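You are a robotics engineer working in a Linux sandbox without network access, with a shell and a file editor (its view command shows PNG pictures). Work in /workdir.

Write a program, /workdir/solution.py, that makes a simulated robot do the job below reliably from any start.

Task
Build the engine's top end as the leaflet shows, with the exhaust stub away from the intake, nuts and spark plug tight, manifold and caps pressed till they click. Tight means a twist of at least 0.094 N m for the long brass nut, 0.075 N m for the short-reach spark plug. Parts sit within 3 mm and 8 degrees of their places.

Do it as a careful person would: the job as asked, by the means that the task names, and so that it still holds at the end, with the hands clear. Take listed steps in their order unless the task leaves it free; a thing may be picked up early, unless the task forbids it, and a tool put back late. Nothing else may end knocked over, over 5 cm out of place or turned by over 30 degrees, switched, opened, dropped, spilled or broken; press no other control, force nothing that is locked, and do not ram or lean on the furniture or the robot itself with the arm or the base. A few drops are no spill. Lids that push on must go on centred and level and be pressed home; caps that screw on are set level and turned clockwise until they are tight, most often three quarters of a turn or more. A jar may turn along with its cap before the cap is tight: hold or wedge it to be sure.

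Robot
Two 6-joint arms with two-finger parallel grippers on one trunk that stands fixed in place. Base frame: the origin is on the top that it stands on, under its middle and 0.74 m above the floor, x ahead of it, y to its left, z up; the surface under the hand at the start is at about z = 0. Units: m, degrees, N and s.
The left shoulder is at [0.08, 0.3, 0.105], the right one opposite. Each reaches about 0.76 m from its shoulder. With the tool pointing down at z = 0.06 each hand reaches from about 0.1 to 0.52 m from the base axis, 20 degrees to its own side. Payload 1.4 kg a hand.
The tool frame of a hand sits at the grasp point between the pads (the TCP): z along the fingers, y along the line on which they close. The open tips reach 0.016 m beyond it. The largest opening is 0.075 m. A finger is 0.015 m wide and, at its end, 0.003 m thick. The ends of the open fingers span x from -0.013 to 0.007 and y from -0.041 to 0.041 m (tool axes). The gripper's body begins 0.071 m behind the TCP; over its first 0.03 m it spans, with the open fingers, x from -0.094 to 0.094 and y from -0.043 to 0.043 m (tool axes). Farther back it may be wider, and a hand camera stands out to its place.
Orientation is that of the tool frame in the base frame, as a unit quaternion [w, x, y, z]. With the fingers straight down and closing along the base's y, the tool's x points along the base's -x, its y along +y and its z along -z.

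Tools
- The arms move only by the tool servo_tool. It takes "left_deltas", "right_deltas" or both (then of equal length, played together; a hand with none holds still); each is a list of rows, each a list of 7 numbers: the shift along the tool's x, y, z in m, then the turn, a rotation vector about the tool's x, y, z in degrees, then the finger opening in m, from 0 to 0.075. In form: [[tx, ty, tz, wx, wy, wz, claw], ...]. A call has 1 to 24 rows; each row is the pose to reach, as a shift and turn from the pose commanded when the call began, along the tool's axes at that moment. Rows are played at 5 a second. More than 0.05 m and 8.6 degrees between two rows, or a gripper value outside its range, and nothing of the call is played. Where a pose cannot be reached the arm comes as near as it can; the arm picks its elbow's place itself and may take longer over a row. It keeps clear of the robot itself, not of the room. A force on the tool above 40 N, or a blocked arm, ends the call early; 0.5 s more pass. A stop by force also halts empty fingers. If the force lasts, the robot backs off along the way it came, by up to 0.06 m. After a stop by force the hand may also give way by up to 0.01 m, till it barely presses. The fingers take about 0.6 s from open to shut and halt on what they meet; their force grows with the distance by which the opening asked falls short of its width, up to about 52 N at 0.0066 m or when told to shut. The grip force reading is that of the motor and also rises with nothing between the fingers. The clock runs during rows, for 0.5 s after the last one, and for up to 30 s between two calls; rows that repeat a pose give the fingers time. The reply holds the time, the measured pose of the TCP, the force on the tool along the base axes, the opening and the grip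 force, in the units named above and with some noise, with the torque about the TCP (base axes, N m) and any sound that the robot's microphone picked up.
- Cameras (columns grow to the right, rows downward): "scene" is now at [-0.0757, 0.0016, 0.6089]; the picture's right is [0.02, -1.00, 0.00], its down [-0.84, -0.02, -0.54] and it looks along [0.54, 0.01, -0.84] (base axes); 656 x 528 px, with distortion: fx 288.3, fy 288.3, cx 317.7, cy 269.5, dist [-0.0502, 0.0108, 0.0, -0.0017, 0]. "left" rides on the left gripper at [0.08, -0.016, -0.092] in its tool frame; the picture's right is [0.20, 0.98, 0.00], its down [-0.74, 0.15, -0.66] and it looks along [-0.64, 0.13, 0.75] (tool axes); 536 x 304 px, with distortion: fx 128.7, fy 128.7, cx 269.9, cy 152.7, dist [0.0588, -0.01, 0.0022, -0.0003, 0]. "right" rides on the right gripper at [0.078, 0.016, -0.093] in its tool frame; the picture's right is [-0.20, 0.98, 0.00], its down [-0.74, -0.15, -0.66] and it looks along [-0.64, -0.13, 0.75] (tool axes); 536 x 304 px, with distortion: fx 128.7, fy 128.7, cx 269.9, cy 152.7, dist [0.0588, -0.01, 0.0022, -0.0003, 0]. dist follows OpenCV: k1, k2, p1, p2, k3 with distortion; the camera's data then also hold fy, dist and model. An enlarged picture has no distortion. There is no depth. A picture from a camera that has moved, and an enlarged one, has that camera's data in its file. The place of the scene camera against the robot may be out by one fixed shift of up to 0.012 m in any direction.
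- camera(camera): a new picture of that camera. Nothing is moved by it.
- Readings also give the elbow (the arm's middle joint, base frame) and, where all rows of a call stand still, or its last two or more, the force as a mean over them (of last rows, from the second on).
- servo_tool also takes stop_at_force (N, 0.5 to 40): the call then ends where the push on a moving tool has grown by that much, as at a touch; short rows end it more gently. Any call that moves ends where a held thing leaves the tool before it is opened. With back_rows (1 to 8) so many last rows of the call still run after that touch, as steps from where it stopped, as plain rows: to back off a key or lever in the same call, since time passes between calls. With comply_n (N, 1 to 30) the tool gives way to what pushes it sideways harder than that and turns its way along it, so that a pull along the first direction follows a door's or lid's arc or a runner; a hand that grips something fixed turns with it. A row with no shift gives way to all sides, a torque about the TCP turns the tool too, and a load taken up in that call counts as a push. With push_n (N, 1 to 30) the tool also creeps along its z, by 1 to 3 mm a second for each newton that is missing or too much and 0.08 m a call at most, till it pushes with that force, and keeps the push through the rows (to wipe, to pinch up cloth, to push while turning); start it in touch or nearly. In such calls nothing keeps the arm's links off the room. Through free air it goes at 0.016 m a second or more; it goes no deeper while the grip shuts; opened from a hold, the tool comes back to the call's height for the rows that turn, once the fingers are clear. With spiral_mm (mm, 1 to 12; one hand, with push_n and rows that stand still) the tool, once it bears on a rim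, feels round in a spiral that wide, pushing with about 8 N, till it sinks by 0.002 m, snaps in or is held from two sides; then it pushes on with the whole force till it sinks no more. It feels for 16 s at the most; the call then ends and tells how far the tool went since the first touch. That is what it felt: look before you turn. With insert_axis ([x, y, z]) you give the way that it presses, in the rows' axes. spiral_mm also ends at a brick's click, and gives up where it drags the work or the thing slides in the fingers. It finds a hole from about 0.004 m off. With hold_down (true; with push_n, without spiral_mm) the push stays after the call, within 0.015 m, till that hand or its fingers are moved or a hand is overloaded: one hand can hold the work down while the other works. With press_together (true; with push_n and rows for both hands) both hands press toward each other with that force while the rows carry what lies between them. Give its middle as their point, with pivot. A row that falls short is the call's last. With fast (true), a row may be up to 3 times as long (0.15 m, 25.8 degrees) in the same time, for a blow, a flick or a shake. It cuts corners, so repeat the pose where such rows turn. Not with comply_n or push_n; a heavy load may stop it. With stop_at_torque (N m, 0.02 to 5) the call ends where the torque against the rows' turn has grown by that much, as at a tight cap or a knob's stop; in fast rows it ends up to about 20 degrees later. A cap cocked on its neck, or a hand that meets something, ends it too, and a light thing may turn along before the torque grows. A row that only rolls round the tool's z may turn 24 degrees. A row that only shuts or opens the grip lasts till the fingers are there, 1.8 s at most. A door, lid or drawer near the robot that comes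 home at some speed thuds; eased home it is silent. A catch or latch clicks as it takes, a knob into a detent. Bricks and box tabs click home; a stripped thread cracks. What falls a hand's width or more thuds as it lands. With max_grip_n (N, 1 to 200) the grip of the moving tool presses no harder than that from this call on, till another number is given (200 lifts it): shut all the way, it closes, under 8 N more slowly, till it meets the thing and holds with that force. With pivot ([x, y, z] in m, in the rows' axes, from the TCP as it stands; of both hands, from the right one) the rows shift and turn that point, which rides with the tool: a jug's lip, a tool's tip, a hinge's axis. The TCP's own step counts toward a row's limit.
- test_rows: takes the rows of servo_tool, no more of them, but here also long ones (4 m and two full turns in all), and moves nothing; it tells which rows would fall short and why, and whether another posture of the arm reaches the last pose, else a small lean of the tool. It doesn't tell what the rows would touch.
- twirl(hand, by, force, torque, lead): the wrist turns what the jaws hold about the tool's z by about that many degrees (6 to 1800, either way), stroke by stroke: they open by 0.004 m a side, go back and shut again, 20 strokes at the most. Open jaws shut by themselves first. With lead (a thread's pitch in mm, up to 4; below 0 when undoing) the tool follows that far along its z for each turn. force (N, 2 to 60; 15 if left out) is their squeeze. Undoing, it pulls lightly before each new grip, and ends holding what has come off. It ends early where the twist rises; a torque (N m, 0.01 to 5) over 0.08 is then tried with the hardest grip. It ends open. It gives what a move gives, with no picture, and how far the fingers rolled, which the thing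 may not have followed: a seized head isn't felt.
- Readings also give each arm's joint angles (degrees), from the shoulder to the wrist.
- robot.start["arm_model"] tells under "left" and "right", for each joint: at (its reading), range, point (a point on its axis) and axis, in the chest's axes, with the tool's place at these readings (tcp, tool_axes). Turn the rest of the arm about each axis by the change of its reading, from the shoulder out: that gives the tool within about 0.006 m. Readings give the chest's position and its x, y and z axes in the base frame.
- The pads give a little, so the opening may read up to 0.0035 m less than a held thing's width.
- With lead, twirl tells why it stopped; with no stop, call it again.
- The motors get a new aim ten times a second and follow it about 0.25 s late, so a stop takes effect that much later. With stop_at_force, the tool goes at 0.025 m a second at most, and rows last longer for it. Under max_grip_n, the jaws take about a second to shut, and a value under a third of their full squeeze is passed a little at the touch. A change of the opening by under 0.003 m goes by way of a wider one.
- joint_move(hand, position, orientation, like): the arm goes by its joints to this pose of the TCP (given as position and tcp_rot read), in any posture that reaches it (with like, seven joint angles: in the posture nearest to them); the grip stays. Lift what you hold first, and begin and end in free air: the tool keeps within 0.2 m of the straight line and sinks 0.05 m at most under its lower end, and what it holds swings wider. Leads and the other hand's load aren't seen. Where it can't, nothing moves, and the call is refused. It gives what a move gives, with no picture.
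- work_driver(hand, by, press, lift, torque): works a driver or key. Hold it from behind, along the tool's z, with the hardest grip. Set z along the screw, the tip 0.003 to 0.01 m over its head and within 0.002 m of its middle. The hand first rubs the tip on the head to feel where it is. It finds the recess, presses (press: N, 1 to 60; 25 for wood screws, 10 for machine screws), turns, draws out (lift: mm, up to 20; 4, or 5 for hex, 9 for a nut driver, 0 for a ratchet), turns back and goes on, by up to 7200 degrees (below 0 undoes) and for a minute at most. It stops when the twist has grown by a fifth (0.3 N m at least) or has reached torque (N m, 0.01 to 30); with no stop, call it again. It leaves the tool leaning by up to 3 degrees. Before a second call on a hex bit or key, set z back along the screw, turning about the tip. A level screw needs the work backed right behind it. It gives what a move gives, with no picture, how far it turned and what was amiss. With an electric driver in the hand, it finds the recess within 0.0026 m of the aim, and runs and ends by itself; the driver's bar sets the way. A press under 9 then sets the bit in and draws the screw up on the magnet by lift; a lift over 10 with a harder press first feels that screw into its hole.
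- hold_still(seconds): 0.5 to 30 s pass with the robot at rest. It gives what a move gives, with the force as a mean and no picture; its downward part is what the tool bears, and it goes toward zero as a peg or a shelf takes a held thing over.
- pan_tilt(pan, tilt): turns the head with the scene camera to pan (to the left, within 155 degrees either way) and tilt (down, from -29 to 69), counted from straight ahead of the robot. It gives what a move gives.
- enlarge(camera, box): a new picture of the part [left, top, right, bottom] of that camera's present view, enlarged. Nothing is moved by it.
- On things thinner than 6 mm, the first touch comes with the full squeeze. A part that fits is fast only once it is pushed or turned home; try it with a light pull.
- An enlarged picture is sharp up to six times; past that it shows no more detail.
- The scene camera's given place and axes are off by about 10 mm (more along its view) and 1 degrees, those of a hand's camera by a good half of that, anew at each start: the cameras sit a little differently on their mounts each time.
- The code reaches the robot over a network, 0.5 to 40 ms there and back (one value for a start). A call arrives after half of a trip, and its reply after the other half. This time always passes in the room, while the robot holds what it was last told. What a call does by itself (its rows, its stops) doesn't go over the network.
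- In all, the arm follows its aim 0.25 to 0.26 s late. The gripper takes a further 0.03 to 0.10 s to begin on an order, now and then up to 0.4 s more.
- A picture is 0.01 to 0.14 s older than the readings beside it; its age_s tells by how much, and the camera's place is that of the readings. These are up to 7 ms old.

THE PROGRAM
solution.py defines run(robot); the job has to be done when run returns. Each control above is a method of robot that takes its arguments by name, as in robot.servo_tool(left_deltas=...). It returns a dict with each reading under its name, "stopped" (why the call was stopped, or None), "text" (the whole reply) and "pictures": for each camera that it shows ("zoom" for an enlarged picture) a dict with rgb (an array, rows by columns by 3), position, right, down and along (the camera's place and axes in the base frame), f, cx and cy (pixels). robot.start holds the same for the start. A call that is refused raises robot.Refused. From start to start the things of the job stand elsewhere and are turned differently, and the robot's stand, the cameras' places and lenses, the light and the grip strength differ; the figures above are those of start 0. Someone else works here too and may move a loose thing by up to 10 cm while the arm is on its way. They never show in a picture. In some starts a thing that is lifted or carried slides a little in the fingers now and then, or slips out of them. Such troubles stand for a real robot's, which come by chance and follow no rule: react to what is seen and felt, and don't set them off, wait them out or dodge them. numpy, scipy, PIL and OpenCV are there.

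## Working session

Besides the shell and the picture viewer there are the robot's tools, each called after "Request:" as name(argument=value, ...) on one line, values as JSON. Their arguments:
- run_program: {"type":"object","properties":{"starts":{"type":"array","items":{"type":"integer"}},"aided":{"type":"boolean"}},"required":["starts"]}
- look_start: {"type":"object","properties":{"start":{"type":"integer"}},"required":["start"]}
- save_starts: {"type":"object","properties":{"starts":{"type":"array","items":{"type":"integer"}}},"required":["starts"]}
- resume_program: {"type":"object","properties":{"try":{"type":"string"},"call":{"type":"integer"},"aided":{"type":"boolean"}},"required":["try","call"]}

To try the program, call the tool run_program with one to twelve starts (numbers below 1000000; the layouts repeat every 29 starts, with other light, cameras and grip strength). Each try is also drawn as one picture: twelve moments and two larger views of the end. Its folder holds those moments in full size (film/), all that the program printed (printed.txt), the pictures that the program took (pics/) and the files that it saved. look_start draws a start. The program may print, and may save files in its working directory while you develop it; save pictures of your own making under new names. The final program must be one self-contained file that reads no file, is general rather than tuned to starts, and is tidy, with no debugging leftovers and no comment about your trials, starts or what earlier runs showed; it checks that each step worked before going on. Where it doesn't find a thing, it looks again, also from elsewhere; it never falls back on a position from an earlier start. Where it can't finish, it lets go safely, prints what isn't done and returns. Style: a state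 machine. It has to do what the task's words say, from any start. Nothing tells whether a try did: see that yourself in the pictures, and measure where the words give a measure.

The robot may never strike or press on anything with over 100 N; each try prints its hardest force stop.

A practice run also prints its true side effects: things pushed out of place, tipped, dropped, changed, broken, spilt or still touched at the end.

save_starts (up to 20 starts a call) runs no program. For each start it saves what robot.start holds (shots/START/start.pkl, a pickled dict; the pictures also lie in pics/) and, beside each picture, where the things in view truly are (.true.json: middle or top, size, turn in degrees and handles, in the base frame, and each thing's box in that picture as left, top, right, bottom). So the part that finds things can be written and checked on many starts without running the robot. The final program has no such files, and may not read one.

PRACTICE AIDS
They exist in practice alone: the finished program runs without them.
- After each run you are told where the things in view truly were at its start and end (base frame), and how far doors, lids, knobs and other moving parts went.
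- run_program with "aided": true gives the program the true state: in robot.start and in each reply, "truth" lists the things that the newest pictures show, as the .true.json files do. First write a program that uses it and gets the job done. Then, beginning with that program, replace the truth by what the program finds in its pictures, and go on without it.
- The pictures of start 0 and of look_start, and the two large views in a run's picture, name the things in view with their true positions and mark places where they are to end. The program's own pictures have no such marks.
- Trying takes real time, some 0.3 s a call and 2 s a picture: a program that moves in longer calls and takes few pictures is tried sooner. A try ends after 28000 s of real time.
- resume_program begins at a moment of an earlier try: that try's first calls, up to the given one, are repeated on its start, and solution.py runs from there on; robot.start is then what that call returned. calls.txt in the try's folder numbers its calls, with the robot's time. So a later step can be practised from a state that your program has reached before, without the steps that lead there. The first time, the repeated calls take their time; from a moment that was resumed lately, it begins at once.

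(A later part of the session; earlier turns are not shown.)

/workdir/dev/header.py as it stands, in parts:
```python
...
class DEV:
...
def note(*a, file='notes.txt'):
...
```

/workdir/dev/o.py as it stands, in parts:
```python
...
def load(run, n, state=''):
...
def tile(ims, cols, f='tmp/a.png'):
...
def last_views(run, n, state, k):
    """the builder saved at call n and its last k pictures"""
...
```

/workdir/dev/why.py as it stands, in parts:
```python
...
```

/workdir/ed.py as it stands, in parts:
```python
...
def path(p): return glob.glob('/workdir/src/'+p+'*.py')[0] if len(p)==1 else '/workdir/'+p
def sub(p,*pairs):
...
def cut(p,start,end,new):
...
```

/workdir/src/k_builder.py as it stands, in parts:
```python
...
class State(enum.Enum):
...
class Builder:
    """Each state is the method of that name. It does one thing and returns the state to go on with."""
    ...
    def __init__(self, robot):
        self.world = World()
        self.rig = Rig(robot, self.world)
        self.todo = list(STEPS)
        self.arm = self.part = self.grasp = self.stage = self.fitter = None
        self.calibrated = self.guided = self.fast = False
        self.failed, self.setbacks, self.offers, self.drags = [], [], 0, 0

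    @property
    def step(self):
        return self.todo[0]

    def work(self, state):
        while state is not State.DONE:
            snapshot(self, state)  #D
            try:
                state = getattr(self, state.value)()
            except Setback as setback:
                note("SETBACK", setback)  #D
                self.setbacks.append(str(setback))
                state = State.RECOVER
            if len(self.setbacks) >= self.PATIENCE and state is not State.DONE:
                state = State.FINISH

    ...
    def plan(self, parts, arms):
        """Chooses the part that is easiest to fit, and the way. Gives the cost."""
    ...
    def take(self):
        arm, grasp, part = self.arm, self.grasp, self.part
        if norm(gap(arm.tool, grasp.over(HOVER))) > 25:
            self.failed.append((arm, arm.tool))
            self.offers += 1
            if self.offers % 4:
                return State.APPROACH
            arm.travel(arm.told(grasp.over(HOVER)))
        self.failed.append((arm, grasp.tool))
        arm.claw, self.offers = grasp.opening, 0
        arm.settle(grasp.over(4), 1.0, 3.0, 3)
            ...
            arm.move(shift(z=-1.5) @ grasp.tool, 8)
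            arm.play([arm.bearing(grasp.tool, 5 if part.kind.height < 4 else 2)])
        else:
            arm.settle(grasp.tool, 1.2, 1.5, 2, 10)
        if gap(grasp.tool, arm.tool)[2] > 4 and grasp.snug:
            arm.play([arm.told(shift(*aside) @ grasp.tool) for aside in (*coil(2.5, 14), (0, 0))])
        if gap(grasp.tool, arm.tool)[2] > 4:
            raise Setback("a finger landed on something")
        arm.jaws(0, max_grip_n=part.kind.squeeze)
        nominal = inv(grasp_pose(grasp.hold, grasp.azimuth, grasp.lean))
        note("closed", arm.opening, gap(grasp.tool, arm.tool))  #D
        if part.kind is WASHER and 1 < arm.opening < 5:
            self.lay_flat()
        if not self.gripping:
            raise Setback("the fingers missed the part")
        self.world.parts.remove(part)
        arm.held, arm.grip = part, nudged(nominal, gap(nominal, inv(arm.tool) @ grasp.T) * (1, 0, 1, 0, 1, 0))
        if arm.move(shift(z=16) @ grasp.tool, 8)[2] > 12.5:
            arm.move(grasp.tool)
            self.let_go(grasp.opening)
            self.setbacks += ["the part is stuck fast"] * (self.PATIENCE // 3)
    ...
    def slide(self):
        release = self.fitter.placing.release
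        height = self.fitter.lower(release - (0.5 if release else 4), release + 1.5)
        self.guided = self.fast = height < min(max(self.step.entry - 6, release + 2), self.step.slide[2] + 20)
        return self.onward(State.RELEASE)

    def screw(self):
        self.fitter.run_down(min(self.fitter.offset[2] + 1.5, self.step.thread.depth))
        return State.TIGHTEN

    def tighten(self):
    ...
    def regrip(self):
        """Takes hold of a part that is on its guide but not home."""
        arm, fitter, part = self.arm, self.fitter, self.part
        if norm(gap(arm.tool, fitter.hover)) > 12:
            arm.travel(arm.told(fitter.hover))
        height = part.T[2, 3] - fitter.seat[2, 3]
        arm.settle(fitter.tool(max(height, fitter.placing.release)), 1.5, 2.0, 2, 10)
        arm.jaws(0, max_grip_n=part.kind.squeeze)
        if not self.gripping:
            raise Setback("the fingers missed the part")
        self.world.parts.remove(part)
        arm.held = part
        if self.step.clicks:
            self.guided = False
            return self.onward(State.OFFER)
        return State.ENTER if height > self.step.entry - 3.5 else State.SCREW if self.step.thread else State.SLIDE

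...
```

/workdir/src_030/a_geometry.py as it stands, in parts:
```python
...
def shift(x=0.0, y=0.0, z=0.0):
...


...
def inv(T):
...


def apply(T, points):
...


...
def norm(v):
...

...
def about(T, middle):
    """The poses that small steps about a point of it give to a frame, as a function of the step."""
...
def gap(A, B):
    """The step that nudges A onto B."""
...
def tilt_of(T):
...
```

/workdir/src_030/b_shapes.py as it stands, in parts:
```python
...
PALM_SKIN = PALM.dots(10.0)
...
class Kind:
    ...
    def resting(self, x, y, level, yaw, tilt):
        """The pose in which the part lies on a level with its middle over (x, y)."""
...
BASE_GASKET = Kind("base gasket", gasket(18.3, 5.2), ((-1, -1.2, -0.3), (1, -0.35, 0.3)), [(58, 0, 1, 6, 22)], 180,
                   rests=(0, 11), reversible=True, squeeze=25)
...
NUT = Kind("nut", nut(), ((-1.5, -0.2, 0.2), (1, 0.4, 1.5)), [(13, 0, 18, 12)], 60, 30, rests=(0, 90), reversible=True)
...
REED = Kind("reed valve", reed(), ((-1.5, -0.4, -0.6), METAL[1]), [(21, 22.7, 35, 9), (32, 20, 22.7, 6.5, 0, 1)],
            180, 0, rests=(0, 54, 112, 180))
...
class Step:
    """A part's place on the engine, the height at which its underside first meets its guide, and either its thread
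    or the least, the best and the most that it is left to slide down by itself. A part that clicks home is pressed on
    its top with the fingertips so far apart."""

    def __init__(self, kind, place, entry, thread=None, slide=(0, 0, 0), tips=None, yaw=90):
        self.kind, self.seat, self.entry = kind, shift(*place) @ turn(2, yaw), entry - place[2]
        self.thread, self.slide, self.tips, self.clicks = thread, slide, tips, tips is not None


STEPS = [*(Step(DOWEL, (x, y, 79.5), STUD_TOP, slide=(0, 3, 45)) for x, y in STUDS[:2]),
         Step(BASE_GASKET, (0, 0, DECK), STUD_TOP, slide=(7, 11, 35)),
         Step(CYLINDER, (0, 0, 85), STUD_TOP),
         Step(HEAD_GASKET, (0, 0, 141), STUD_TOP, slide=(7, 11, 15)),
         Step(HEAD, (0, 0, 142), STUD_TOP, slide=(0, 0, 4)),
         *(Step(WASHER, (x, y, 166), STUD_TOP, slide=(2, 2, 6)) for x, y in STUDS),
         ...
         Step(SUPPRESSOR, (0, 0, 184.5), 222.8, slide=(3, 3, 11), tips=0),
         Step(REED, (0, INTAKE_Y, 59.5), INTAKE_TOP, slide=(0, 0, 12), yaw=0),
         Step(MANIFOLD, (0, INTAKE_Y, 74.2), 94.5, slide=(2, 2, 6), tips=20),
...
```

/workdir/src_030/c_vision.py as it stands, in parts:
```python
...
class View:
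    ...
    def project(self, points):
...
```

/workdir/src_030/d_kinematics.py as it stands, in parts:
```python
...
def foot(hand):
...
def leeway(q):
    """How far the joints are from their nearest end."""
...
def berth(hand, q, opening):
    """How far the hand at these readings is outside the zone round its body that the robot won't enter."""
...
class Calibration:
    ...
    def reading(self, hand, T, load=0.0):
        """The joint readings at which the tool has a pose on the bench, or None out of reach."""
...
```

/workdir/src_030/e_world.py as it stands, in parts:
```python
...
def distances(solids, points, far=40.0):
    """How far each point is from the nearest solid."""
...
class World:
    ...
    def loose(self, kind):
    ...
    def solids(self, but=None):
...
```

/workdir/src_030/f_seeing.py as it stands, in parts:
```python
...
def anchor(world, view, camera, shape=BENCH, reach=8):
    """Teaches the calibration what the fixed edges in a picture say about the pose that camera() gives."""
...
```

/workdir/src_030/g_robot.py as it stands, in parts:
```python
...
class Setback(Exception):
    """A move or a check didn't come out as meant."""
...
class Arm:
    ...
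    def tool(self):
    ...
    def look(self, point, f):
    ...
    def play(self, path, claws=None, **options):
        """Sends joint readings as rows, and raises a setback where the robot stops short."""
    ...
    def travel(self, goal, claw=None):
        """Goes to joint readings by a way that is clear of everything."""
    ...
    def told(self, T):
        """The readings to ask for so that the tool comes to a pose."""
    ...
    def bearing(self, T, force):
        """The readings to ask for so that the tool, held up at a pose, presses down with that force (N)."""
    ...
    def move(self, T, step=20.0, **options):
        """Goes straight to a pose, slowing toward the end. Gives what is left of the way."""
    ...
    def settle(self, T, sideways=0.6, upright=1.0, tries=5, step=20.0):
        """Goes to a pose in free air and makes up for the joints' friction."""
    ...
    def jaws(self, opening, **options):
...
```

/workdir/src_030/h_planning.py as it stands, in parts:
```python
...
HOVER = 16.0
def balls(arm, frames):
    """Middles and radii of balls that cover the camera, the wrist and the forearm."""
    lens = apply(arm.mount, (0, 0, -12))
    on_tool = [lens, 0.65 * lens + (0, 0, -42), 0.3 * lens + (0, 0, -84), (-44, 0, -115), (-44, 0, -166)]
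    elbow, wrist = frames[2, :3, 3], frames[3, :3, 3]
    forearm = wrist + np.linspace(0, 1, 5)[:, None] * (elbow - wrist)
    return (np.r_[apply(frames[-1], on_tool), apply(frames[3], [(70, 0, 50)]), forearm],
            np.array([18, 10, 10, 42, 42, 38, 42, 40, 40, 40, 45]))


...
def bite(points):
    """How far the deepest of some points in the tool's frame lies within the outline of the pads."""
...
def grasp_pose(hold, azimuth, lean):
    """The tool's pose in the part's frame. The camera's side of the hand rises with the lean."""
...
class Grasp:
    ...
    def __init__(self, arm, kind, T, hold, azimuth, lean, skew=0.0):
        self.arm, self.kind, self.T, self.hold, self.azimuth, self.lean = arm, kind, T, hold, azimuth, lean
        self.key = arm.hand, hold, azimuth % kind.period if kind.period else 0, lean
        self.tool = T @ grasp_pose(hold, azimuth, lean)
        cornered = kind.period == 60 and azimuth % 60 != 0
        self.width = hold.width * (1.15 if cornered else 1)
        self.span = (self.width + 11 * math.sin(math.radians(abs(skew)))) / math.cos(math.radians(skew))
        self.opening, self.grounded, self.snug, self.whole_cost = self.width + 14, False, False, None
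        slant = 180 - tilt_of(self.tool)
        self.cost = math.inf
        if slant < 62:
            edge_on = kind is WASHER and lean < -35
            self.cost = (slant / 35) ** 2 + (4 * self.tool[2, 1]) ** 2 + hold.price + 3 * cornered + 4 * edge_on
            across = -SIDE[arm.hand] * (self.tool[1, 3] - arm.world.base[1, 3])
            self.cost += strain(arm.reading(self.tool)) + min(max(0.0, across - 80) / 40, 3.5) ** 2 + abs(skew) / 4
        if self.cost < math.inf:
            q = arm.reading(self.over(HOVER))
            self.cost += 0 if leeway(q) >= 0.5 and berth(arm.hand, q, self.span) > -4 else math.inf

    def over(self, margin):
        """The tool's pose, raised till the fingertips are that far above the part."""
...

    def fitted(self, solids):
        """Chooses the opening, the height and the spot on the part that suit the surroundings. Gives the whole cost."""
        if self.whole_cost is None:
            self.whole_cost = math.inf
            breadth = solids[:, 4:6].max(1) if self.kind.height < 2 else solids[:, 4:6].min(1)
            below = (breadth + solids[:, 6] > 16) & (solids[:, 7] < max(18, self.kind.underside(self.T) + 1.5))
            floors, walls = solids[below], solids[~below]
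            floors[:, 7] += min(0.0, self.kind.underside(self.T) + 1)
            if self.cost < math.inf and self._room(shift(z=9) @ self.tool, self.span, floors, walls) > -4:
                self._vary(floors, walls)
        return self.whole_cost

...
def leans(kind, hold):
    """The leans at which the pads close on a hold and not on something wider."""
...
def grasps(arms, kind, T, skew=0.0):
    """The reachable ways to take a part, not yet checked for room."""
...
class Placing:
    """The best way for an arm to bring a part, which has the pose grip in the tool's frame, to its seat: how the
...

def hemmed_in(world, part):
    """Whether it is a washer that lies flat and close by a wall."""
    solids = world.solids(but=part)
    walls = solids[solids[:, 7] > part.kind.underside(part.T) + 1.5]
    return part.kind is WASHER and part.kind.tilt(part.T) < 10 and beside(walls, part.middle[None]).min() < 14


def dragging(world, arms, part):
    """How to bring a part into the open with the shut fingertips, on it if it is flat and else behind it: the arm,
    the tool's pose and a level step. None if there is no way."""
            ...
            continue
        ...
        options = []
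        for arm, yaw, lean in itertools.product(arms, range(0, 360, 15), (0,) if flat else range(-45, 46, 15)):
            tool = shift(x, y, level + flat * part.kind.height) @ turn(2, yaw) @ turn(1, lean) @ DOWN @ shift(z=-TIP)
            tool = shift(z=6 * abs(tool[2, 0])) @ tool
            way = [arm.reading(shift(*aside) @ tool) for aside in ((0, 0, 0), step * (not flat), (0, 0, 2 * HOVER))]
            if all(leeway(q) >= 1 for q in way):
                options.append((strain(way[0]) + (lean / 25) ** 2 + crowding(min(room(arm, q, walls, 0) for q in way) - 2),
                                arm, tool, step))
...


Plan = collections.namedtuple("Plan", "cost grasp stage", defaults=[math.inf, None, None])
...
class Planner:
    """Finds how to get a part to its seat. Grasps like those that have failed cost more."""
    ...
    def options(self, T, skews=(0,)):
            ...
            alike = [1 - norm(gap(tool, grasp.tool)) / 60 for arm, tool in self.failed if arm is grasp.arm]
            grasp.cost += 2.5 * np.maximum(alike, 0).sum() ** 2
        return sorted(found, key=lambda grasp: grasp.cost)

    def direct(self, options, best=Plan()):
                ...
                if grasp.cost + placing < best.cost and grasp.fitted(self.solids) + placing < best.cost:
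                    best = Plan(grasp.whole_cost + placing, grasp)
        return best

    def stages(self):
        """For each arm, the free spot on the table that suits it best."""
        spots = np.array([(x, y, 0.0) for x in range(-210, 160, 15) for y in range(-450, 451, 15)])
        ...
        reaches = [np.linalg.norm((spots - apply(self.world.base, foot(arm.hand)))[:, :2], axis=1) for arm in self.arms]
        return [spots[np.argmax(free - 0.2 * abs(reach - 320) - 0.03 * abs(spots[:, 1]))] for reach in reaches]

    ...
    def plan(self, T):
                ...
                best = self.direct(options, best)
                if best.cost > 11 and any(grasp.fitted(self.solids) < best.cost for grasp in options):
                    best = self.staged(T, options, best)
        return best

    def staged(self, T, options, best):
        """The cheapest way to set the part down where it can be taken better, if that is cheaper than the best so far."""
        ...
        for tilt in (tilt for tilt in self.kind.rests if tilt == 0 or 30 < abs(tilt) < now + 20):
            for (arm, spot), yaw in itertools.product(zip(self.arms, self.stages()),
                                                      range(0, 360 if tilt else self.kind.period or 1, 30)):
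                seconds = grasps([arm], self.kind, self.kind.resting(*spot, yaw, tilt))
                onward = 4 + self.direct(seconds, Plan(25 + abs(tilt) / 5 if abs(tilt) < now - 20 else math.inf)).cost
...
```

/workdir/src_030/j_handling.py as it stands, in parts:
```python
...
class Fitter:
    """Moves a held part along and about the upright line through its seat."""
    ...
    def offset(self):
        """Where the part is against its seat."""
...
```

```bash
cd /workdir && for f in runs/0{17,18,19,20,24,30}_start*/notes.txt; do awk -v f=${f:5:11} '/== ENTER reed/{on=1; printf "%s: %s |", f, last} /truth-est/{last=$4" "$5" "$6" yaw "$NF} /== (RELEASE|OFFER)/{if(on)print ""; on=0} on&&/peck|stir|lower/{printf " %s %s %s %s %s;", $3,$4,$5,$6,($3=="lower"?$7:"")}' $f; done 2>/dev/null | cut -c1-220; cat dev/es.py; python3 dev/es.py 030 2>&1 | tail -15
```

```text
017_start15: [-1.18 0.71 1.10] yaw 85.00 | peck [0.08 -1.07 16.0 ; stir [2.33 -1.74 14.9 ; lower 0 [0.39 -0.50 2.67; lower 0 [0.17 -0.47 0.08;
017_start6/: [-0.58 0.01 0.44] yaw 86.00 | peck [1.81 0.33 17.8 ; stir [1.63 -0.37 14.6 ; lower 0 [2.11 2.19 11.2; lower 0 [1.68 1.41 9.99; lower 2 [-1.27 -0.66 8.93; lower 4 [-0.76 -0.88 7.70;
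017_start7/: [-0.16 1.05 0.32] yaw -99.00 | peck [-1.16 -0.71 14.9 ; lower 0 [-0.46 -0.23 1.70; lower 0 [-0.37 -0.20 -0.33;
019_start14: [-0.04 0.54 0.14] yaw -96.00 | peck [0.95 0.05 17.1 ; stir [1.41 -0.38 15.0 ; lower 0 [0.92 -0.16 6.11; lower 0 [0.92 -0.16 6.11; lower 2 [1.00 -0.66 4.64;
019_start6/: [-0.12 -0.28 0.45] yaw 90.00 | peck [-0.40 -0.26 14.8 ; lower 0 [-0.14 -0.32 1.97; lower 0 [0.08 -0.34 -0.04;
020_start0/: [-0.84 0.97 -0.30] yaw -88.00 | peck [-0.31 0.27 17.2 ; stir [-2.61 -2.73 13.8 ; lower 0 [-0.79 -1.01 1.77; lower 0 [-0.98 -0.73 0.43;
020_start1/: [-0.04 0.82 -0.19] yaw 95.00 | peck [0.81 -0.02 17.8 ; stir [0.62 -1.27 9.14 ; lower 0 [-0.57 0.16 6.44; lower 2 [1.18 -0.44 5.98; lower 4 [-0.01 0.17 1.53; lower 0 [-0.12 0.15 1.31;
020_start13: [-0.29 0.98 0.40] yaw -85.00 | peck [0.27 0.80 16.7 ; stir [-2.97 -0.35 11.4 ; lower 0 [-0.63 1.23 1.51; lower 0 [-0.56 1.12 0.63;
020_start8/: [-0.80 0.87 0.26] yaw 97.00 | peck [-0.67 0.46 14.8 ; lower 0 [0.25 0.90 7.23; lower 0 [0.46 0.86 6.37; lower 2 [1.48 -0.16 2.23; lower 0 [1.19 0.27 1.67; lower 2 [1.64 -0.13 1.98; lower 4 [1.76 -0.42 2.13;
024_start12: [-0.44 0.02 -0.25] yaw -99.00 | peck [1.19 0.30 16.1 ; lower 0 [-0.67 0.38 6.35; lower 0 [-1.07 0.30 3.45; lower 2 [-0.92 -0.45 -0.00;
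024_start14: [-0.43 -0.12 0.45] yaw -93.00 | peck [0.22 1.48 17.4 ; stir [-1.94 -1.37 9.75 ; lower 0 [-0.07 0.15 0.44;
024_start15: [-0.24 0.57 -0.06] yaw -85.00 | peck [0.09 0.91 17.4 ; stir [-4.06 -2.18 12.3 ;
024_start15: [-0.84 0.41 0.71] yaw -91.00 | peck [-1.45 0.26 14.4 ; lower 0 [-1.80 -0.44 2.91; lower 0 [-1.96 -0.22 1.49;
024_start2/: [-0.64 0.53 -0.87] yaw 82.00 | peck [0.95 0.20 15.1 ; lower 0 [0.10 0.33 5.54; lower 0 [0.13 0.29 5.40; lower 2 [1.08 1.54 0.34;
024_start5/: [-1.85 0.95 1.28] yaw -90.00 | peck [1.06 0.05 16.8 ; stir [-1.24 -1.04 10.1 ; lower 0 [0.98 0.38 -0.87;
024_start6/: [-0.30 0.58 0.24] yaw 95.00 | peck [-0.87 -0.51 15.4 ; lower 0 [0.10 -0.94 2.09; lower 0 [0.04 -0.99 -0.45;
024_start7/: [-0.00 0.97 -0.55] yaw -85.00 | peck [0.45 -2.26 15.2 ; lower 0 [0.70 -1.47 6.32; lower 0 [-0.01 -1.28 2.92; lower 0 [-0.14 -0.92 2.06; lower 2 [-0.43 -2.10 -0.94;
030_start1/: [-0.83 0.76 -0.20] yaw 96.00 | peck [-0.59 0.13 16.9 ; stir [-2.32 -1.21 12.5 ; lower 0 [-0.54 0.24 7.40; lower 0 [-0.64 0.23 7.20; lower 2 [-0.87 -0.26 7.53; lower 4 [-1.12 -0.16 7.59;
030_start16: [-0.21 1.92 0.39] yaw -84.00 | peck [1.98 0.40 17.9 ; stir [-2.40 -1.10 12.7 ; lower 0 [-0.45 0.87 5.80; lower 0 [-0.31 0.84 5.00; lower 2 [-0.17 0.28 6.16; lower 4 [-0.40 0.37 6.64;
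030_start17: [-0.37 -0.17 -0.10] yaw -98.00 | peck [1.35 -0.05 18.5 ; stir [-2.08 -1.71 12.2 ; lower 0 [0.23 -0.01 1.78; lower 0 [0.36 -0.01 1.59; lower 2 [0.06 -0.43 1.07;
030_start18: [-0.28 0.72 -0.38] yaw -84.00 | peck [1.64 0.61 18.8 ; stir [-0.44 -1.32 14.1 ; lower 0 [3.32 1.69 12.2; lower 1 [2.57 1.40 13.5; lower 2 [0.47 0.05 13.1; lower 3 [2.39 1.51 13.5; lower 4 [0.71 0.52 12.6;
030_start19: [-0.79 0.64 -0.00] yaw -91.00 | peck [0.84 -0.11 16.8 ; stir [0.58 -1.08 8.22 ; lower 0 [0.03 1.08 0.64;
030_start4/: [-0.67 0.08 0.63] yaw -94.00 | peck [0.40 -0.32 17.1 ; stir [-1.94 -1.46 11.6 ; lower 0 [0.49 0.61 1.24;
import glob, sys, re, collections
res = collections.defaultdict(list)
for f in sorted(sum((glob.glob('/workdir/runs/%s_start*/notes.txt' % r) for r in sys.argv[1:]), [])):
    seq = ''; hand = ''
    for l in open(f):
        w = l.split()
        if len(w) < 3: continue
        if w[2] == 'plan': hand = w[4][0] + w[5]
        if w[2] == 'peck': seq += 'p'
        if w[2] == 'stir': seq = seq[:-1] + 's'
        if w[2] == 'FITTED': res[' '.join(w[3:])].append(hand + ':' + seq if len(seq) > 1 else seq); seq = ''
for k, v in res.items(): print(k, ' '.join(v))
dowel p s p r30:ss s s r25:ss r30:ss s s s p p s s s
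base gasket p s s p p p p
cylinder p p p p s s l-30:sp
head gasket p p p p p p p
head p s p p p p p
washer p l-15:sp p s p p p p p p l-15:ss l-15:sp s p p p s l-10:sp p p p p p s s l-15:sp p s
nut p s p s s p p p p p p p p s p p p p p p p r-40:sp p p r-25:sp p s
spark plug p r-20:ss p p p p
suppressor cap p p p p p p
reed valve s s s s s
manifold p p p p s
red cap s p s p r0:sp
```

```bash
cd /workdir && cat > tmp/t.py <<'EOF'
exec(open('/workdir/dev/o.py').read())
ims=[]
def crop(v,p,r=90,k=2.5):
    u,w=v.project(np.array(p,float)).astype(int); im=np.pad(v.rgb,((r,r),(r,r),(0,0)))[w:w+2*r,u:u+2*r,::-1]
    im=(255*(im/255.)**0.55).astype(np.uint8)
    return cv2.resize(im,None,fx=k,fy=k,interpolation=cv2.INTER_CUBIC)
b,vs=last_views('030_18',765,'RECOVER',3)
ims.append(crop(vs[0],(5,-82,85),100,2.2)); ims.append(crop(vs[-1],(8,-80,85),110,2))
b,vs=last_views('030_18',745,'ALIGN',3)
ims.append(crop(vs[-1],(0,-82,90),100,2.2))
tile(ims,3)
EOF
python3 tmp/t.py; for s in 1 4 16 17 18 19; do n=$(grep -A1 "ENTER reed" runs/030_start$s/notes.txt | grep peck | cut -d' ' -f1); grep -E "^($((n-1))|$n) " runs/030_start$s/log.txt | cut -c1-100; done; python3 - <<'EOF'
import json,glob
for s in (1,2,3):
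    for f in glob.glob(f'/workdir/shots/{s}/pics/*scene*.true.json'):
        d=json.load(open(f)); L=d if isinstance(d,list) else d.get('things',d)
        print([t for t in L if 'reed' in t['name']])
EOF
```

```text
808 1529s servo_tool right 1 {} [261.6 27.3 127.4] F [1.30 0.70 -0.50] M [0.02 -0.03 0.01] w 20.60 5
809 1530s servo_tool right 3 {} [260.8 28.4 123.0] F [1.00 0.50 0.30] M [-0.04 0.02 -0.02] w 20.60 5
764 1508s servo_tool right 2 {} [261.3 -81.5 123.7] F [-0.20 2.80 0.70] M [-0.01 0.01 -0.02] w 19.50
765 1509s servo_tool right 4 {} [261.6 -81.7 117.5] F [0.10 -0.10 0.90] M [-0.03 -0.01 -0.04] w 19.5
938 1914s servo_tool right 1 {} [313.8 -126.1 125.0] F [-2.00 -0.80 -1.30] M [-0.06 0.01 0.00] w 20.
939 1915s servo_tool right 4 {} [315.6 -123.3 120.4] F [0.20 0.20 2.30] M [-0.07 0.00 0.05] w 20.80 
794 1446s servo_tool right 1 {} [312.3 -34.5 118.9] F [0.10 1.50 0.00] M [-0.04 0.01 -0.05] w 19.30 
795 1447s servo_tool right 3 {} [312.9 -33.4 114.5] F [0.20 0.00 0.50] M [-0.04 -0.02 -0.06] w 19.30
748 1438s servo_tool right 1 {} [310.9 -128.3 126.6] F [-1.60 -1.00 -1.50] M [0.00 0.02 -0.02] w 19.
749 1439s servo_tool right 4 {} [312.8 -127.5 122.6] F [-0.20 0.00 -0.70] M [-0.01 0.02 -0.01] w 19.
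729 1397s servo_tool right 1 {} [311.7 -34.0 122.7] F [-0.60 -0.40 0.00] M [-0.04 0.03 -0.03] w 19.7
730 1399s servo_tool right 4 {} [312.1 -33.2 116.5] F [4.70 3.70 2.20] M [-0.06 0.12 0.00] w 19.70 5
[{'name': 'reed valve', 'centre': [0.4, -0.125, 0.018], 'size': [0.032, 0.032, 0.035], 'yaw': -4.0, 'tilt': 0, 'foot_top_z': [0.0, 0.035], 'box': [385, 184, 401, 203]}]
[{'name': 'reed valve', 'centre': [0.098, 0.099, 0.018], 'size': [0.032, 0.032, 0.035], 'yaw': 89.0, 'tilt': 0, 'foot_top_z': [0.0, 0.035], 'box': [253, 327, 272, 345]}]
[{'name': 'reed valve', 'centre': [0.23, -0.053, 0.011], 'size': [0.032, 0.032, 0.035], 'yaw': -179.0, 'tilt': 54, 'foot_top_z': [-0.012, 0.035], 'box': [354, 267, 373, 285]}]
```

View /workdir/tmp/a.png

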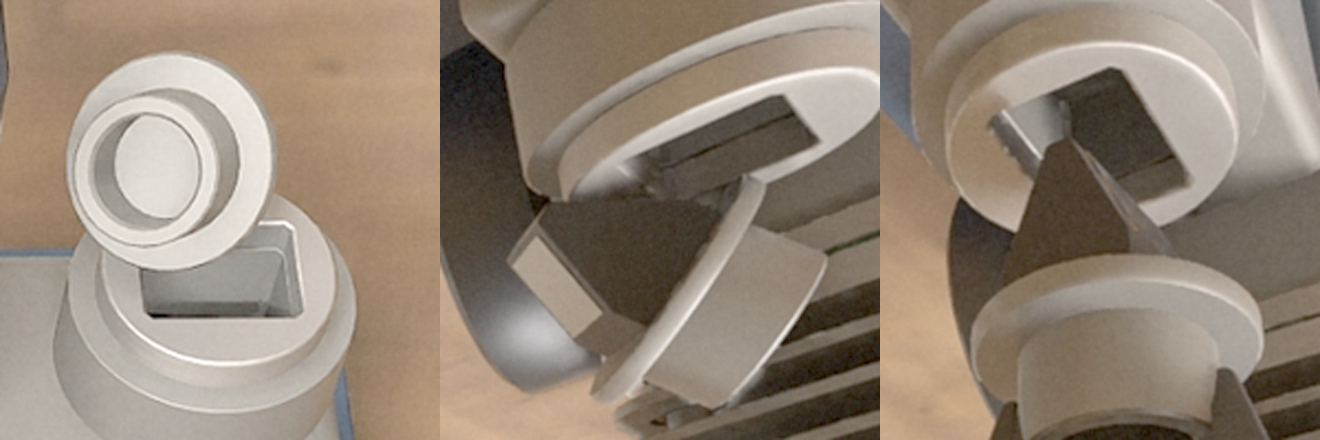

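```bash
cd /workdir && cat > tmp/t.py <<'EOF'
exec(open('/workdir/dev/o.py').read())
b=load('030_3',614,'CHOOSE'); W=b.world; p=W.loose(NUT)[0]; arm=b.rig.arms[1]
P=Planner(W,b.rig.arms,b.step,p,[])
for sk in (0,15,-15):
  for g in P.options(p.T,(sk,)):
    if g.fitted(P.solids)<1e9: print(sk,g.key[0],g.key[2:],g.cost,g.whole_cost,g.why, berth('right',arm.reading(g.tool),g.opening))
for a,spot in zip(b.rig.arms,P.stages()):
    s=grasps([a],NUT,NUT.resting(*spot,0,0)); print(spot, sorted({g.lean for g in s}), [(g.lean,round(g.fitted(P.solids),1)) for g in s if g.lean>=40][:10])
EOF
python3 tmp/t.py; cat dev/cfg_near.py; cat ed.py
```

```text
0 right (30, 40) 4.332290516671944 9.439760761858977 spare 14 shallow 0 slide -1 lift -5.7 bite 3.2 tips 30.1 5.5300784844934014
0 right (30, 45) 4.69680082193823 6.228912678005279 spare 9 shallow 0 slide 0 lift 0.8 bite 5.2 tips 27.3 6.874117452908209
15 right (0, 35) 4.762633935159146 36.00095891519651 spare 9 shallow 0 slide 0 lift -5.7 bite 4.8 tips 23.7 3.484515476036165
15 right (30, 45) 8.447968506246397 21.5466378392612 spare 14 shallow 0 slide -1 lift 0.8 bite 3.4 tips 28.7 4.8029877248398805
-15 right (0, 45) 5.4483717217127525 18.759539903846232 spare 14 shallow 0 slide -1 lift 0.8 bite 3.4 tips 28.6 4.787534654268299
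-15 right (30, 35) 7.763834236312759 46.158956142412336 spare 9 shallow 0 slide -1 lift -5.7 bite 3.4 tips 26.1 4.143294020759868
[-150. -105.    0.] [-60, -55, -50, -45, -40, -35, -30, -25, -20, -15, -10, -5, 0, 5, 10, 15, 20, 25, 30, 35, 40, 45, 50, 55, 60] [(40, inf), (40, inf), (40, inf), (40, inf), (45, inf), (45, inf), (50, inf), (50, inf), (55, inf), (55, inf)]
[-180.  -90.    0.] [-60, -55, -50, -45, -40, -35, -30, -25, -20, -15, -10, -5, 0, 5, 10, 15, 20, 25, 30, 35, 40, 45, 50, 55, 60] [(40, inf), (40, inf), (40, inf), (40, inf), (40, inf), (45, inf), (45, inf), (50, inf), (50, inf), (55, inf)]
DEV.limit = 900
def run(robot):
    b = Builder(robot)
    def near(i, xy):
        b.todo = STEPS[i:i + 1]
        loose = World.loose
        def choose(self):
            if self.todo:
                World.loose = lambda w, kind: sorted(loose(w, kind), key=lambda p: norm(p.middle[:2] - xy))[:1]
            try: return CH(self)
            finally: World.loose = loose
        CH = Builder.choose; Builder.choose = choose
        Builder.align = lambda self: State.DONE
    s = DEV.start % 29
    if s == 3: near(10, (-189, -447))
    if DEV.start == 9: near(10, (-196, -293))
    if DEV.start == 38 or s == 10: near(14, (0, 0))
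    if s == 4: near(0, (-112, -355))
    if s == 11: near(10, (-184, -421))
    b.work(State.WAKE)
import glob
def path(p): return glob.glob('/workdir/src/'+p+'*.py')[0] if len(p)==1 else '/workdir/'+p
def sub(p,*pairs):
    p=path(p); s=open(p).read()
    for a,b in pairs:
        assert s.count(a)==1,(p,a,s.count(a)); s=s.replace(a,b)
    open(p,'w').write(s)
def cut(p,start,end,new):
    p=path(p); s=open(p).read(); assert s.count(start)==1,(start,s.count(start))
    a=s.index(start); b=len(s) if end is None else s.index(end,a+1)
    open(p,'w').write(s[:a]+new+s[b:])
```

```bash
cd /workdir && cat > tmp/e.py <<'EOF'
from ed import *
sub('h',
('np.array([18, 10, 10, 42, 42, 38, 42, 40, 40, 40, 45])', 'np.array([18, 10, 10, 42, 42, 38, 42, 44, 48, 54, 60])'),
('''            q = arm.reading(self.over(HOVER))
            self.cost += 0 if leeway(q) >= 0.5 and berth(arm.hand, q, self.span) > -4 else math.inf
''', '''            q = arm.reading(self.over(HOVER))
            allowed = berth(arm.hand, q, self.span) if leeway(q) >= 0.5 else -99
            self.cost += max(0.0, 25 - allowed) / 10 if allowed > -4 else math.inf
'''),
('''            way = [arm.reading(shift(*aside) @ tool) for aside in ((0, 0, 0), step * (not flat), (0, 0, 2 * HOVER))]
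            if all(leeway(q) >= 1 for q in way):
''', '''            way = [arm.reading(shift(*aside) @ tool) for aside in ((0, 0, 0), step * (not flat), (0, 0, 2 * HOVER))]
            if all(leeway(q) >= 1 for q in way) and distances(solids, apply(tool, PALM_SKIN)).min() > 6:
'''),
('range(-45, 46, 15)', '(-40, -20, 0, 20, 30, 36)'),
('''            grasp.cost += 2.5 * np.maximum(alike, 0).sum() ** 2
''', '''            grasp.cost += 2.5 * np.maximum(alike, 0).sum() ** 2 + 0.5 * (not grasp.at_hand)
'''),
('''    def fitted(self, solids):
''', '''    @property
    def at_hand(self):
        """Whether the hand is poised for this grasp."""
        return norm(gap(self.arm.tool, self.over(HOVER))) < 25

    def fitted(self, solids):
'''),
('''                    best = Plan(grasp.whole_cost + placing, grasp)
''', '''                    if self.kind.height < 2:
                        placing = Placing(grasp.arm, self.step, inv(grasp.tool) @ grasp.T, grasp.width, self.solids).cost
                    best = min(best, Plan(grasp.whole_cost + placing, grasp), key=lambda plan: plan.cost)
'''),
('''    def stages(self):
        """For each arm, the free spot on the table that suits it best."""''', '''    def stages(self, away=320):
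        """For each arm, a free spot on the table at about that distance from its foot."""'''),
('abs(reach - 320)', 'abs(reach - away)'),
('''                if best.cost > 11 and any(grasp.fitted(self.solids) < best.cost for grasp in options):
                    best = self.staged(T, options, best)
''', '''                for away, dear in ((320, 11), (170, 35)):
                    if best.cost > dear and any(grasp.fitted(self.solids) < best.cost for grasp in options):
                        best = self.staged(T, options, self.stages(away), best)
'''),
('def staged(self, T, options, best):', 'def staged(self, T, options, spots, best):'),
('''            for (arm, spot), yaw in itertools.product(zip(self.arms, self.stages()),
                                                      range(0, 360 if tilt else self.kind.period or 1, 30)):
''', '''            yaws = range(0, 360 if tilt else self.kind.period or 1, 30)
            for (arm, spot), yaw in itertools.product(zip(self.arms, spots), yaws):
'''),
('''def hemmed_in(world, part):''', '''def second_grip(arm, step, height, solids):
    """The best placing, and the grip for it, of a part that is on its guide that high over its seat."""
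    kind, hold = step.kind, step.kind.holds[0]
    azimuths = range(0, kind.period, kind.facets or 45) if kind.period >= 180 else [0]
    grips = [inv(grasp_pose(hold, azimuth, lean)) for azimuth in azimuths for lean in leans(kind, hold) if abs(lean) <= 50]
    options = [(Placing(arm, step, grip, hold.width, solids), grip) for grip in grips]
    return min(options, key=lambda each: each[0].cost + 3 * max(0.0, each[0].release + 2 - max(height, 2)))


def hemmed_in(world, part):'''))
sub('k',
('if norm(gap(arm.tool, grasp.over(HOVER))) > 25:', 'if not grasp.at_hand:'),
('release + 1.5)\n        self.guided = self.fast = height < min(max(self.step.entry - 6, release + 2), self.step.slide[2] + 20)',
 '1.1 * release + 1.5)\n        self.guided = self.fast = height < max(self.step.safe, 1.1 * release + 2)'),
('''    def screw(self):
''', '''    def screw(self):
        if not self.fitter.firm:
            return State.RELEASE
'''))
cut('k', '''        arm, fitter, part = self.arm, self.fitter, self.part
        if norm(gap(arm.tool, fitter.hover)) > 12:''', '        arm.jaws(0, max_grip_n=part.kind.squeeze)\n        if not self.gripping:\n            raise Setback("the fingers missed the part")\n        self.world.parts.remove(part)\n        arm.held = part',
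'''        arm, part, height = self.arm, self.part, gap(self.step.seat, self.part.T)[2]
        placing, arm.grip = second_grip(arm, self.step, height, self.world.solids(but=part))
        self.fitter = fitter = Fitter(arm, self.step, placing)
        note("regrip", placing.cost, 180 - tilt_of(arm.grip), placing.release, placing.swing)  #D
        if norm(gap(arm.tool, fitter.hover)) > 12:
            arm.travel(arm.told(fitter.hover), claw=placing.opening)
            anchor(self.world, arm.look(part.middle, 220), arm.camera_pose)
        arm.claw = placing.opening
        arm.settle(fitter.hover, 1.0, 3.0, 2)
        arm.settle(fitter.tool(max(height, placing.release)), 1.5, 2.0, 2, 10)
''')
sub('j',
('''    @property
    def stroke(self):''', '''    @property
    def firm(self):
        """Whether the part sits well enough in the fingers to be screwed down."""
        hold, grip = self.step.kind.holds[0], self.arm.grip
        return bite(apply(grip, np.linspace((0, 0, hold.bottom), (0, 0, hold.top)))) > 2.8 and tilt_of(grip) > 127

    @property
    def stroke(self):'''))
sub('b',
('''        self.thread, self.slide, self.tips, self.clicks = thread, slide, tips, tips is not None
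''', '''        self.thread, self.slide, self.tips, self.clicks = thread, slide, tips, tips is not None
        self.safe = 9 if kind is REED else min(self.entry - 6, slide[2] + 20)
'''),
('slide=(0, 0, 12), yaw=0', 'slide=(0, 0, 8), yaw=0'),
('''    its top with the fingertips so far apart."""''', '''    its top with the fingertips so far apart. Below the safe height it can't fall off."""'''))
EOF
PYTHONPATH=. python3 tmp/e.py && python3 dev/why.py 030_3:614:CHOOSE 030_11:140:CHOOSE 2>&1 | tail -3; ls marks/030_start11 | grep CHOOSE | tr '\n' ' '; cat > tmp/t.py <<'EOF'
exec(open('/workdir/dev/o.py').read())
for run in ('030_1','030_17'):
  seen=set()
  for f in sorted(glob.glob('marks/%s/*_CHECK.pkl'%run.replace('_','_start'))):
    b=load(run,int(os.path.basename(f)[:4]),'CHECK')
    if b.step.kind in seen and b.step.kind is not NUT: continue
    seen.add(b.step.kind); h=14 if b.step.kind is BASE_GASKET else 6
    t=time.time(); pl,g=second_grip(b.arm,b.step,h,b.world.solids(but=b.part)); old=b.fitter.placing
    print(b.step.kind.name,b.arm.hand,'%.1f %.0f'%(pl.cost,180-tilt_of(g)),pl.release,pl.swing,'| was %.1f %.0f'%(old.cost,180-tilt_of(b.arm.grip)),old.release,old.swing,b.step.thread and b.fitter.firm,'%.1fs'%(time.time()-t))
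EOF
python3 tmp/t.py
```

```text
  File "<string>", line 15, in load
  File "all", line 62, in restore
IndexError: list index out of range
0059_CHOOSE.pkl 0093_CHOOSE.pkl 0139_CHOOSE.pkl 0159_CHOOSE.pkl dowel right 1.2 30 0 (0, 0) | was 1.4 30 0 (0, 0) None 0.3s
base gasket left 0.9 25 11 (0, 0) | was 1.9 20 7 (0, 0) None 0.1s
cylinder left 1.4 35 0 (0, 0) | was 1.3 36 0 (0, 0) None 0.0s
head gasket left 0.6 20 7 (0, 0) | was 0.8 20 7 (0, 0) None 0.0s
head left 0.6 25 0 (0, 0) | was 1.1 21 0 (0, 0) None 0.1s
washer left 1.9 15 2 (0, 0) | was 3.9 14 6 (0, 0) None 0.2s
nut right 2.5 35 0 (60, 54) | was 2.9 30 0 (48, 48) True 0.4s
nut right 3.0 45 0 (54, 66) | was 3.2 34 0 (48, 48) True 0.4s
nut right 3.2 45 0 (60, 54) | was 3.8 35 0 (48, 36) True 0.3s
nut right 2.3 35 0 (66, 54) | was 2.3 35 0 (66, 54) True 0.6s
spark plug left 1.9 30 0 (66, 60) | was 2.1 26 0 (60, 54) True 0.5s
suppressor cap right 1.1 35 3 (0, 0) | was 1.1 35 3 (0, 0) None 0.0s
reed valve right 0.3 0 0 (0, 0) | was 0.9 32 0 (0, 0) None 0.3s
manifold right 0.3 5 2 (0, 0) | was 0.3 5 2 (0, 0) None 0.3s
red cap right 0.3 0 3 (0, 0) | was 0.3 0 3 (0, 0) None 0.2s
dowel right 1.2 30 0 (0, 0) | was 1.5 25 0 (0, 0) None 0.4s
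base gasket left 1.3 30 11 (0, 0) | was 1.2 31 7 (0, 0) None 0.1s
cylinder left 0.9 30 0 (0, 0) | was 0.9 30 0 (0, 0) None 0.0s
head gasket left 0.4 20 7 (0, 0) | was 0.4 20 11 (0, 0) None 0.0s
head left 0.4 20 0 (0, 0) | was 0.4 20 0 (0, 0) None 0.1s
washer left 2.0 20 2 (0, 0) | was 3.2 19 2 (0, 0) None 0.2s
nut left 2.0 35 0 (66, 66) | was 2.1 26 0 (60, 54) True 0.6s
nut left 1.7 20 0 (60, 60) | was 1.7 20 0 (66, 54) True 0.9s
nut right 3.2 45 0 (66, 48) | was 3.3 36 0 (42, 54) True 0.3s
nut right 2.3 30 0 (66, 48) | was 3.4 54 0 (72, 60) False 0.8s
spark plug right 2.5 35 0 (66, 48) | was 2.6 36 0 (66, 48) True 0.6s
suppressor cap right 1.1 35 3 (0, 0) | was 1.1 37 3 (0, 0) None 0.1s
reed valve right 0.4 0 0 (0, 0) | was 1.6 43 0 (0, 0) None 0.3s
manifold right 0.4 20 2 (0, 0) | was 0.4 20 2 (0, 0) None 0.4s
red cap right 0.4 20 3 (0, 0) | was 0.4 20 3 (0, 0) None 0.3s
```

```bash
cd /workdir && diff -rq src src_030; grep -n "second_grip\|def firm\|self.safe\|at_hand" src/*.py | cut -c1-140; python3 dev/why.py 030_3:614:CHOOSE 030_11:139:CHOOSE 030_11:159:CHOOSE 2>&1 | tail -4; sed -n '/def regrip/,/# -- when/p' src/k_builder.py
```

```text
Files src/b_shapes.py and src_030/b_shapes.py differ
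Files src/h_planning.py and src_030/h_planning.py differ
Files src/j_handling.py and src_030/j_handling.py differ
Files src/k_builder.py and src_030/k_builder.py differ
src/b_shapes.py:233:        self.safe = 9 if kind is REED else min(self.entry - 6, slide[2] + 20)
src/h_planning.py:142:    def at_hand(self):
src/h_planning.py:251:def second_grip(arm, step, height, solids):
src/h_planning.py:324:            grasp.cost += 2.5 * np.maximum(alike, 0).sum() ** 2 + 0.5 * (not grasp.at_hand)
src/j_handling.py:154:    def firm(self):
src/k_builder.py:191:        if not grasp.at_hand:
src/k_builder.py:367:        placing, arm.grip = second_grip(arm, self.step, height, self.world.solids(but=part))
030_3:614:CHOOSE nut 0.71 [-187.2 -447.2    9. ] tilt 0 yaw 51 under 0.0 unrest 0.0 opts 30 ok 2 leans [40, 45] => 23.1 ('right', 45, 'spare 9 shallow 0 slide 0 lift 0.8 bite 5.2 tips 27.3', 0, '8.4') ('0', array([-165., -255.]), '6.7') 3.8s
030_11:139:CHOOSE base gasket 0.86 [-52.4 175.5  17.7] tilt 0 yaw 90 under 17.1 unrest 0.2 opts 46 ok 28 leans [0, 5, 10] => 6.5 ('left', -15, 'spare 14 shallow 0 slide -1 lift -3.1 bite 4.2 tips 27.8', 0, '1.5') None 0.8s
030_11:159:CHOOSE base gasket 0.79 [-51.8 176.   21.2] tilt 1 yaw 90 under 19.9 unrest 3.7 opts 46 ok 28 leans [0, 5, 10] => 4.5 ('left', 40, 'spare 14 shallow 0 slide 0 lift 2.3 bite 2.7 tips 27.7', 0, '2.5') None 0.4s
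    def regrip(self):
        """Takes hold of a part that is on its guide but not home."""
        arm, part, height = self.arm, self.part, gap(self.step.seat, self.part.T)[2]
        placing, arm.grip = second_grip(arm, self.step, height, self.world.solids(but=part))
        self.fitter = fitter = Fitter(arm, self.step, placing)
        note("regrip", placing.cost, 180 - tilt_of(arm.grip), placing.release, placing.swing)  #D
        if norm(gap(arm.tool, fitter.hover)) > 12:
            arm.travel(arm.told(fitter.hover), claw=placing.opening)
            anchor(self.world, arm.look(part.middle, 220), arm.camera_pose)
        arm.claw = placing.opening
        arm.settle(fitter.hover, 1.0, 3.0, 2)
        arm.settle(fitter.tool(max(height, placing.release)), 1.5, 2.0, 2, 10)
        arm.jaws(0, max_grip_n=part.kind.squeeze)
        if not self.gripping:
            raise Setback("the fingers missed the part")
        self.world.parts.remove(part)
        arm.held = part
        if self.step.clicks:
            self.guided = False
            return self.onward(State.OFFER)
        return State.ENTER if height > self.step.entry - 3.5 else State.SCREW if self.step.thread else State.SLIDE

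    # -- when something has gone wrong
```

```bash
cd /workdir && cat > tmp/e.py <<'EOF'
from ed import *
sub('k', ('''        self.fitter = fitter = Fitter(arm, self.step, placing)
        note("regrip"''', '''        if placing.cost == math.inf:
            raise Setback("there is no room to take hold of the part again")
        self.fitter = fitter = Fitter(arm, self.step, placing)
        note("regrip"'''))
EOF
PYTHONPATH=. python3 tmp/e.py; cat > dev/cfg.py <<'EOF'
DEV.limit = 1300
def run(robot):
    b = Builder(robot); b.todo = STEPS[16:17]; count = [0]
    Builder.search = lambda self: State.CHOOSE
    def S0(f):
        f.enter(3.8)
    def S1(f):
        arm = f.arm
        arm.move(f.tool(13), 3); note('peck', f.offset)
        if f.offset[2] > 15:
            h = f.offset[2]; ys = [0, 1, 2, 3, 2, 0, -2, -3, -3.5, -2, 0, 1, 0]
            arm.play([arm.bearing(f.tool(h, (0, y)), p) for y, p in zip(ys, [0, 3] * 7)]); note('stir', f.offset)
    def S2(f, phi=8):
        arm = f.arm
        def at(h, y, a): return shift(0, y, h) @ about(f.seat, np.zeros(3))(np.r_[0, 0, 0, a, 0, 0]) @ inv(arm.grip)
        arm.settle(at(24, -2, -phi), 0.8, 2, 2)
        path = [(21, -2, -phi), (18, -2, -phi), (16, -1.5, -phi), (15, 0, -phi), (14, 1.5, -phi), (13, 3, -phi), (12, 3, -phi), (11, 2, -phi / 2), (10, 0, 0)]
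        arm.play([arm.told(at(*p)) for p in path]); note('tilted', f.offset)
    def enter(self):
        f, arm = self.fitter, self.arm
        k = count[0] % 3; count[0] += 1; self.offers = 0
        def truth():
            arm.look(apply(arm.tool @ arm.grip, REED.middle), 520)
            t = [t for t in DEV.truth if 'reed' in t['name']]
            return (t[0]['tilt'], round(1000 * t[0]['centre'][2]) - 77, t[0]['yaw']) if t else None
        t0 = truth()
        (S2, S1, S0)[k](f); o1 = f.offset[:3]; t1 = truth()
        if o1[2] < 15.5: arm.move(f.tool(2), 7)
        note('EXP', 'S%d' % (2 - k), t0, o1, t1, f.offset[:3], truth())
        arm.move(f.hover, 10)
        if count[0] >= 21: raise SystemExit
        return State.OFFER
    Builder.enter = enter
    try: b.work(State.WAKE)
    except (SystemExit, TimeoutError): pass
EOF
python3 build.py dev/cfg.py; sed -n 1,75p src/a_geometry.py | grep -A8 "def about"
```

```text
2770 lines
def about(T, middle):
    """The poses that small steps about a point of it give to a frame, as a function of the step."""
    centred, back = T @ shift(*middle), shift(*-np.asarray(middle))
    return lambda x: nudged(centred, x) @ back


def gap(A, B):
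```

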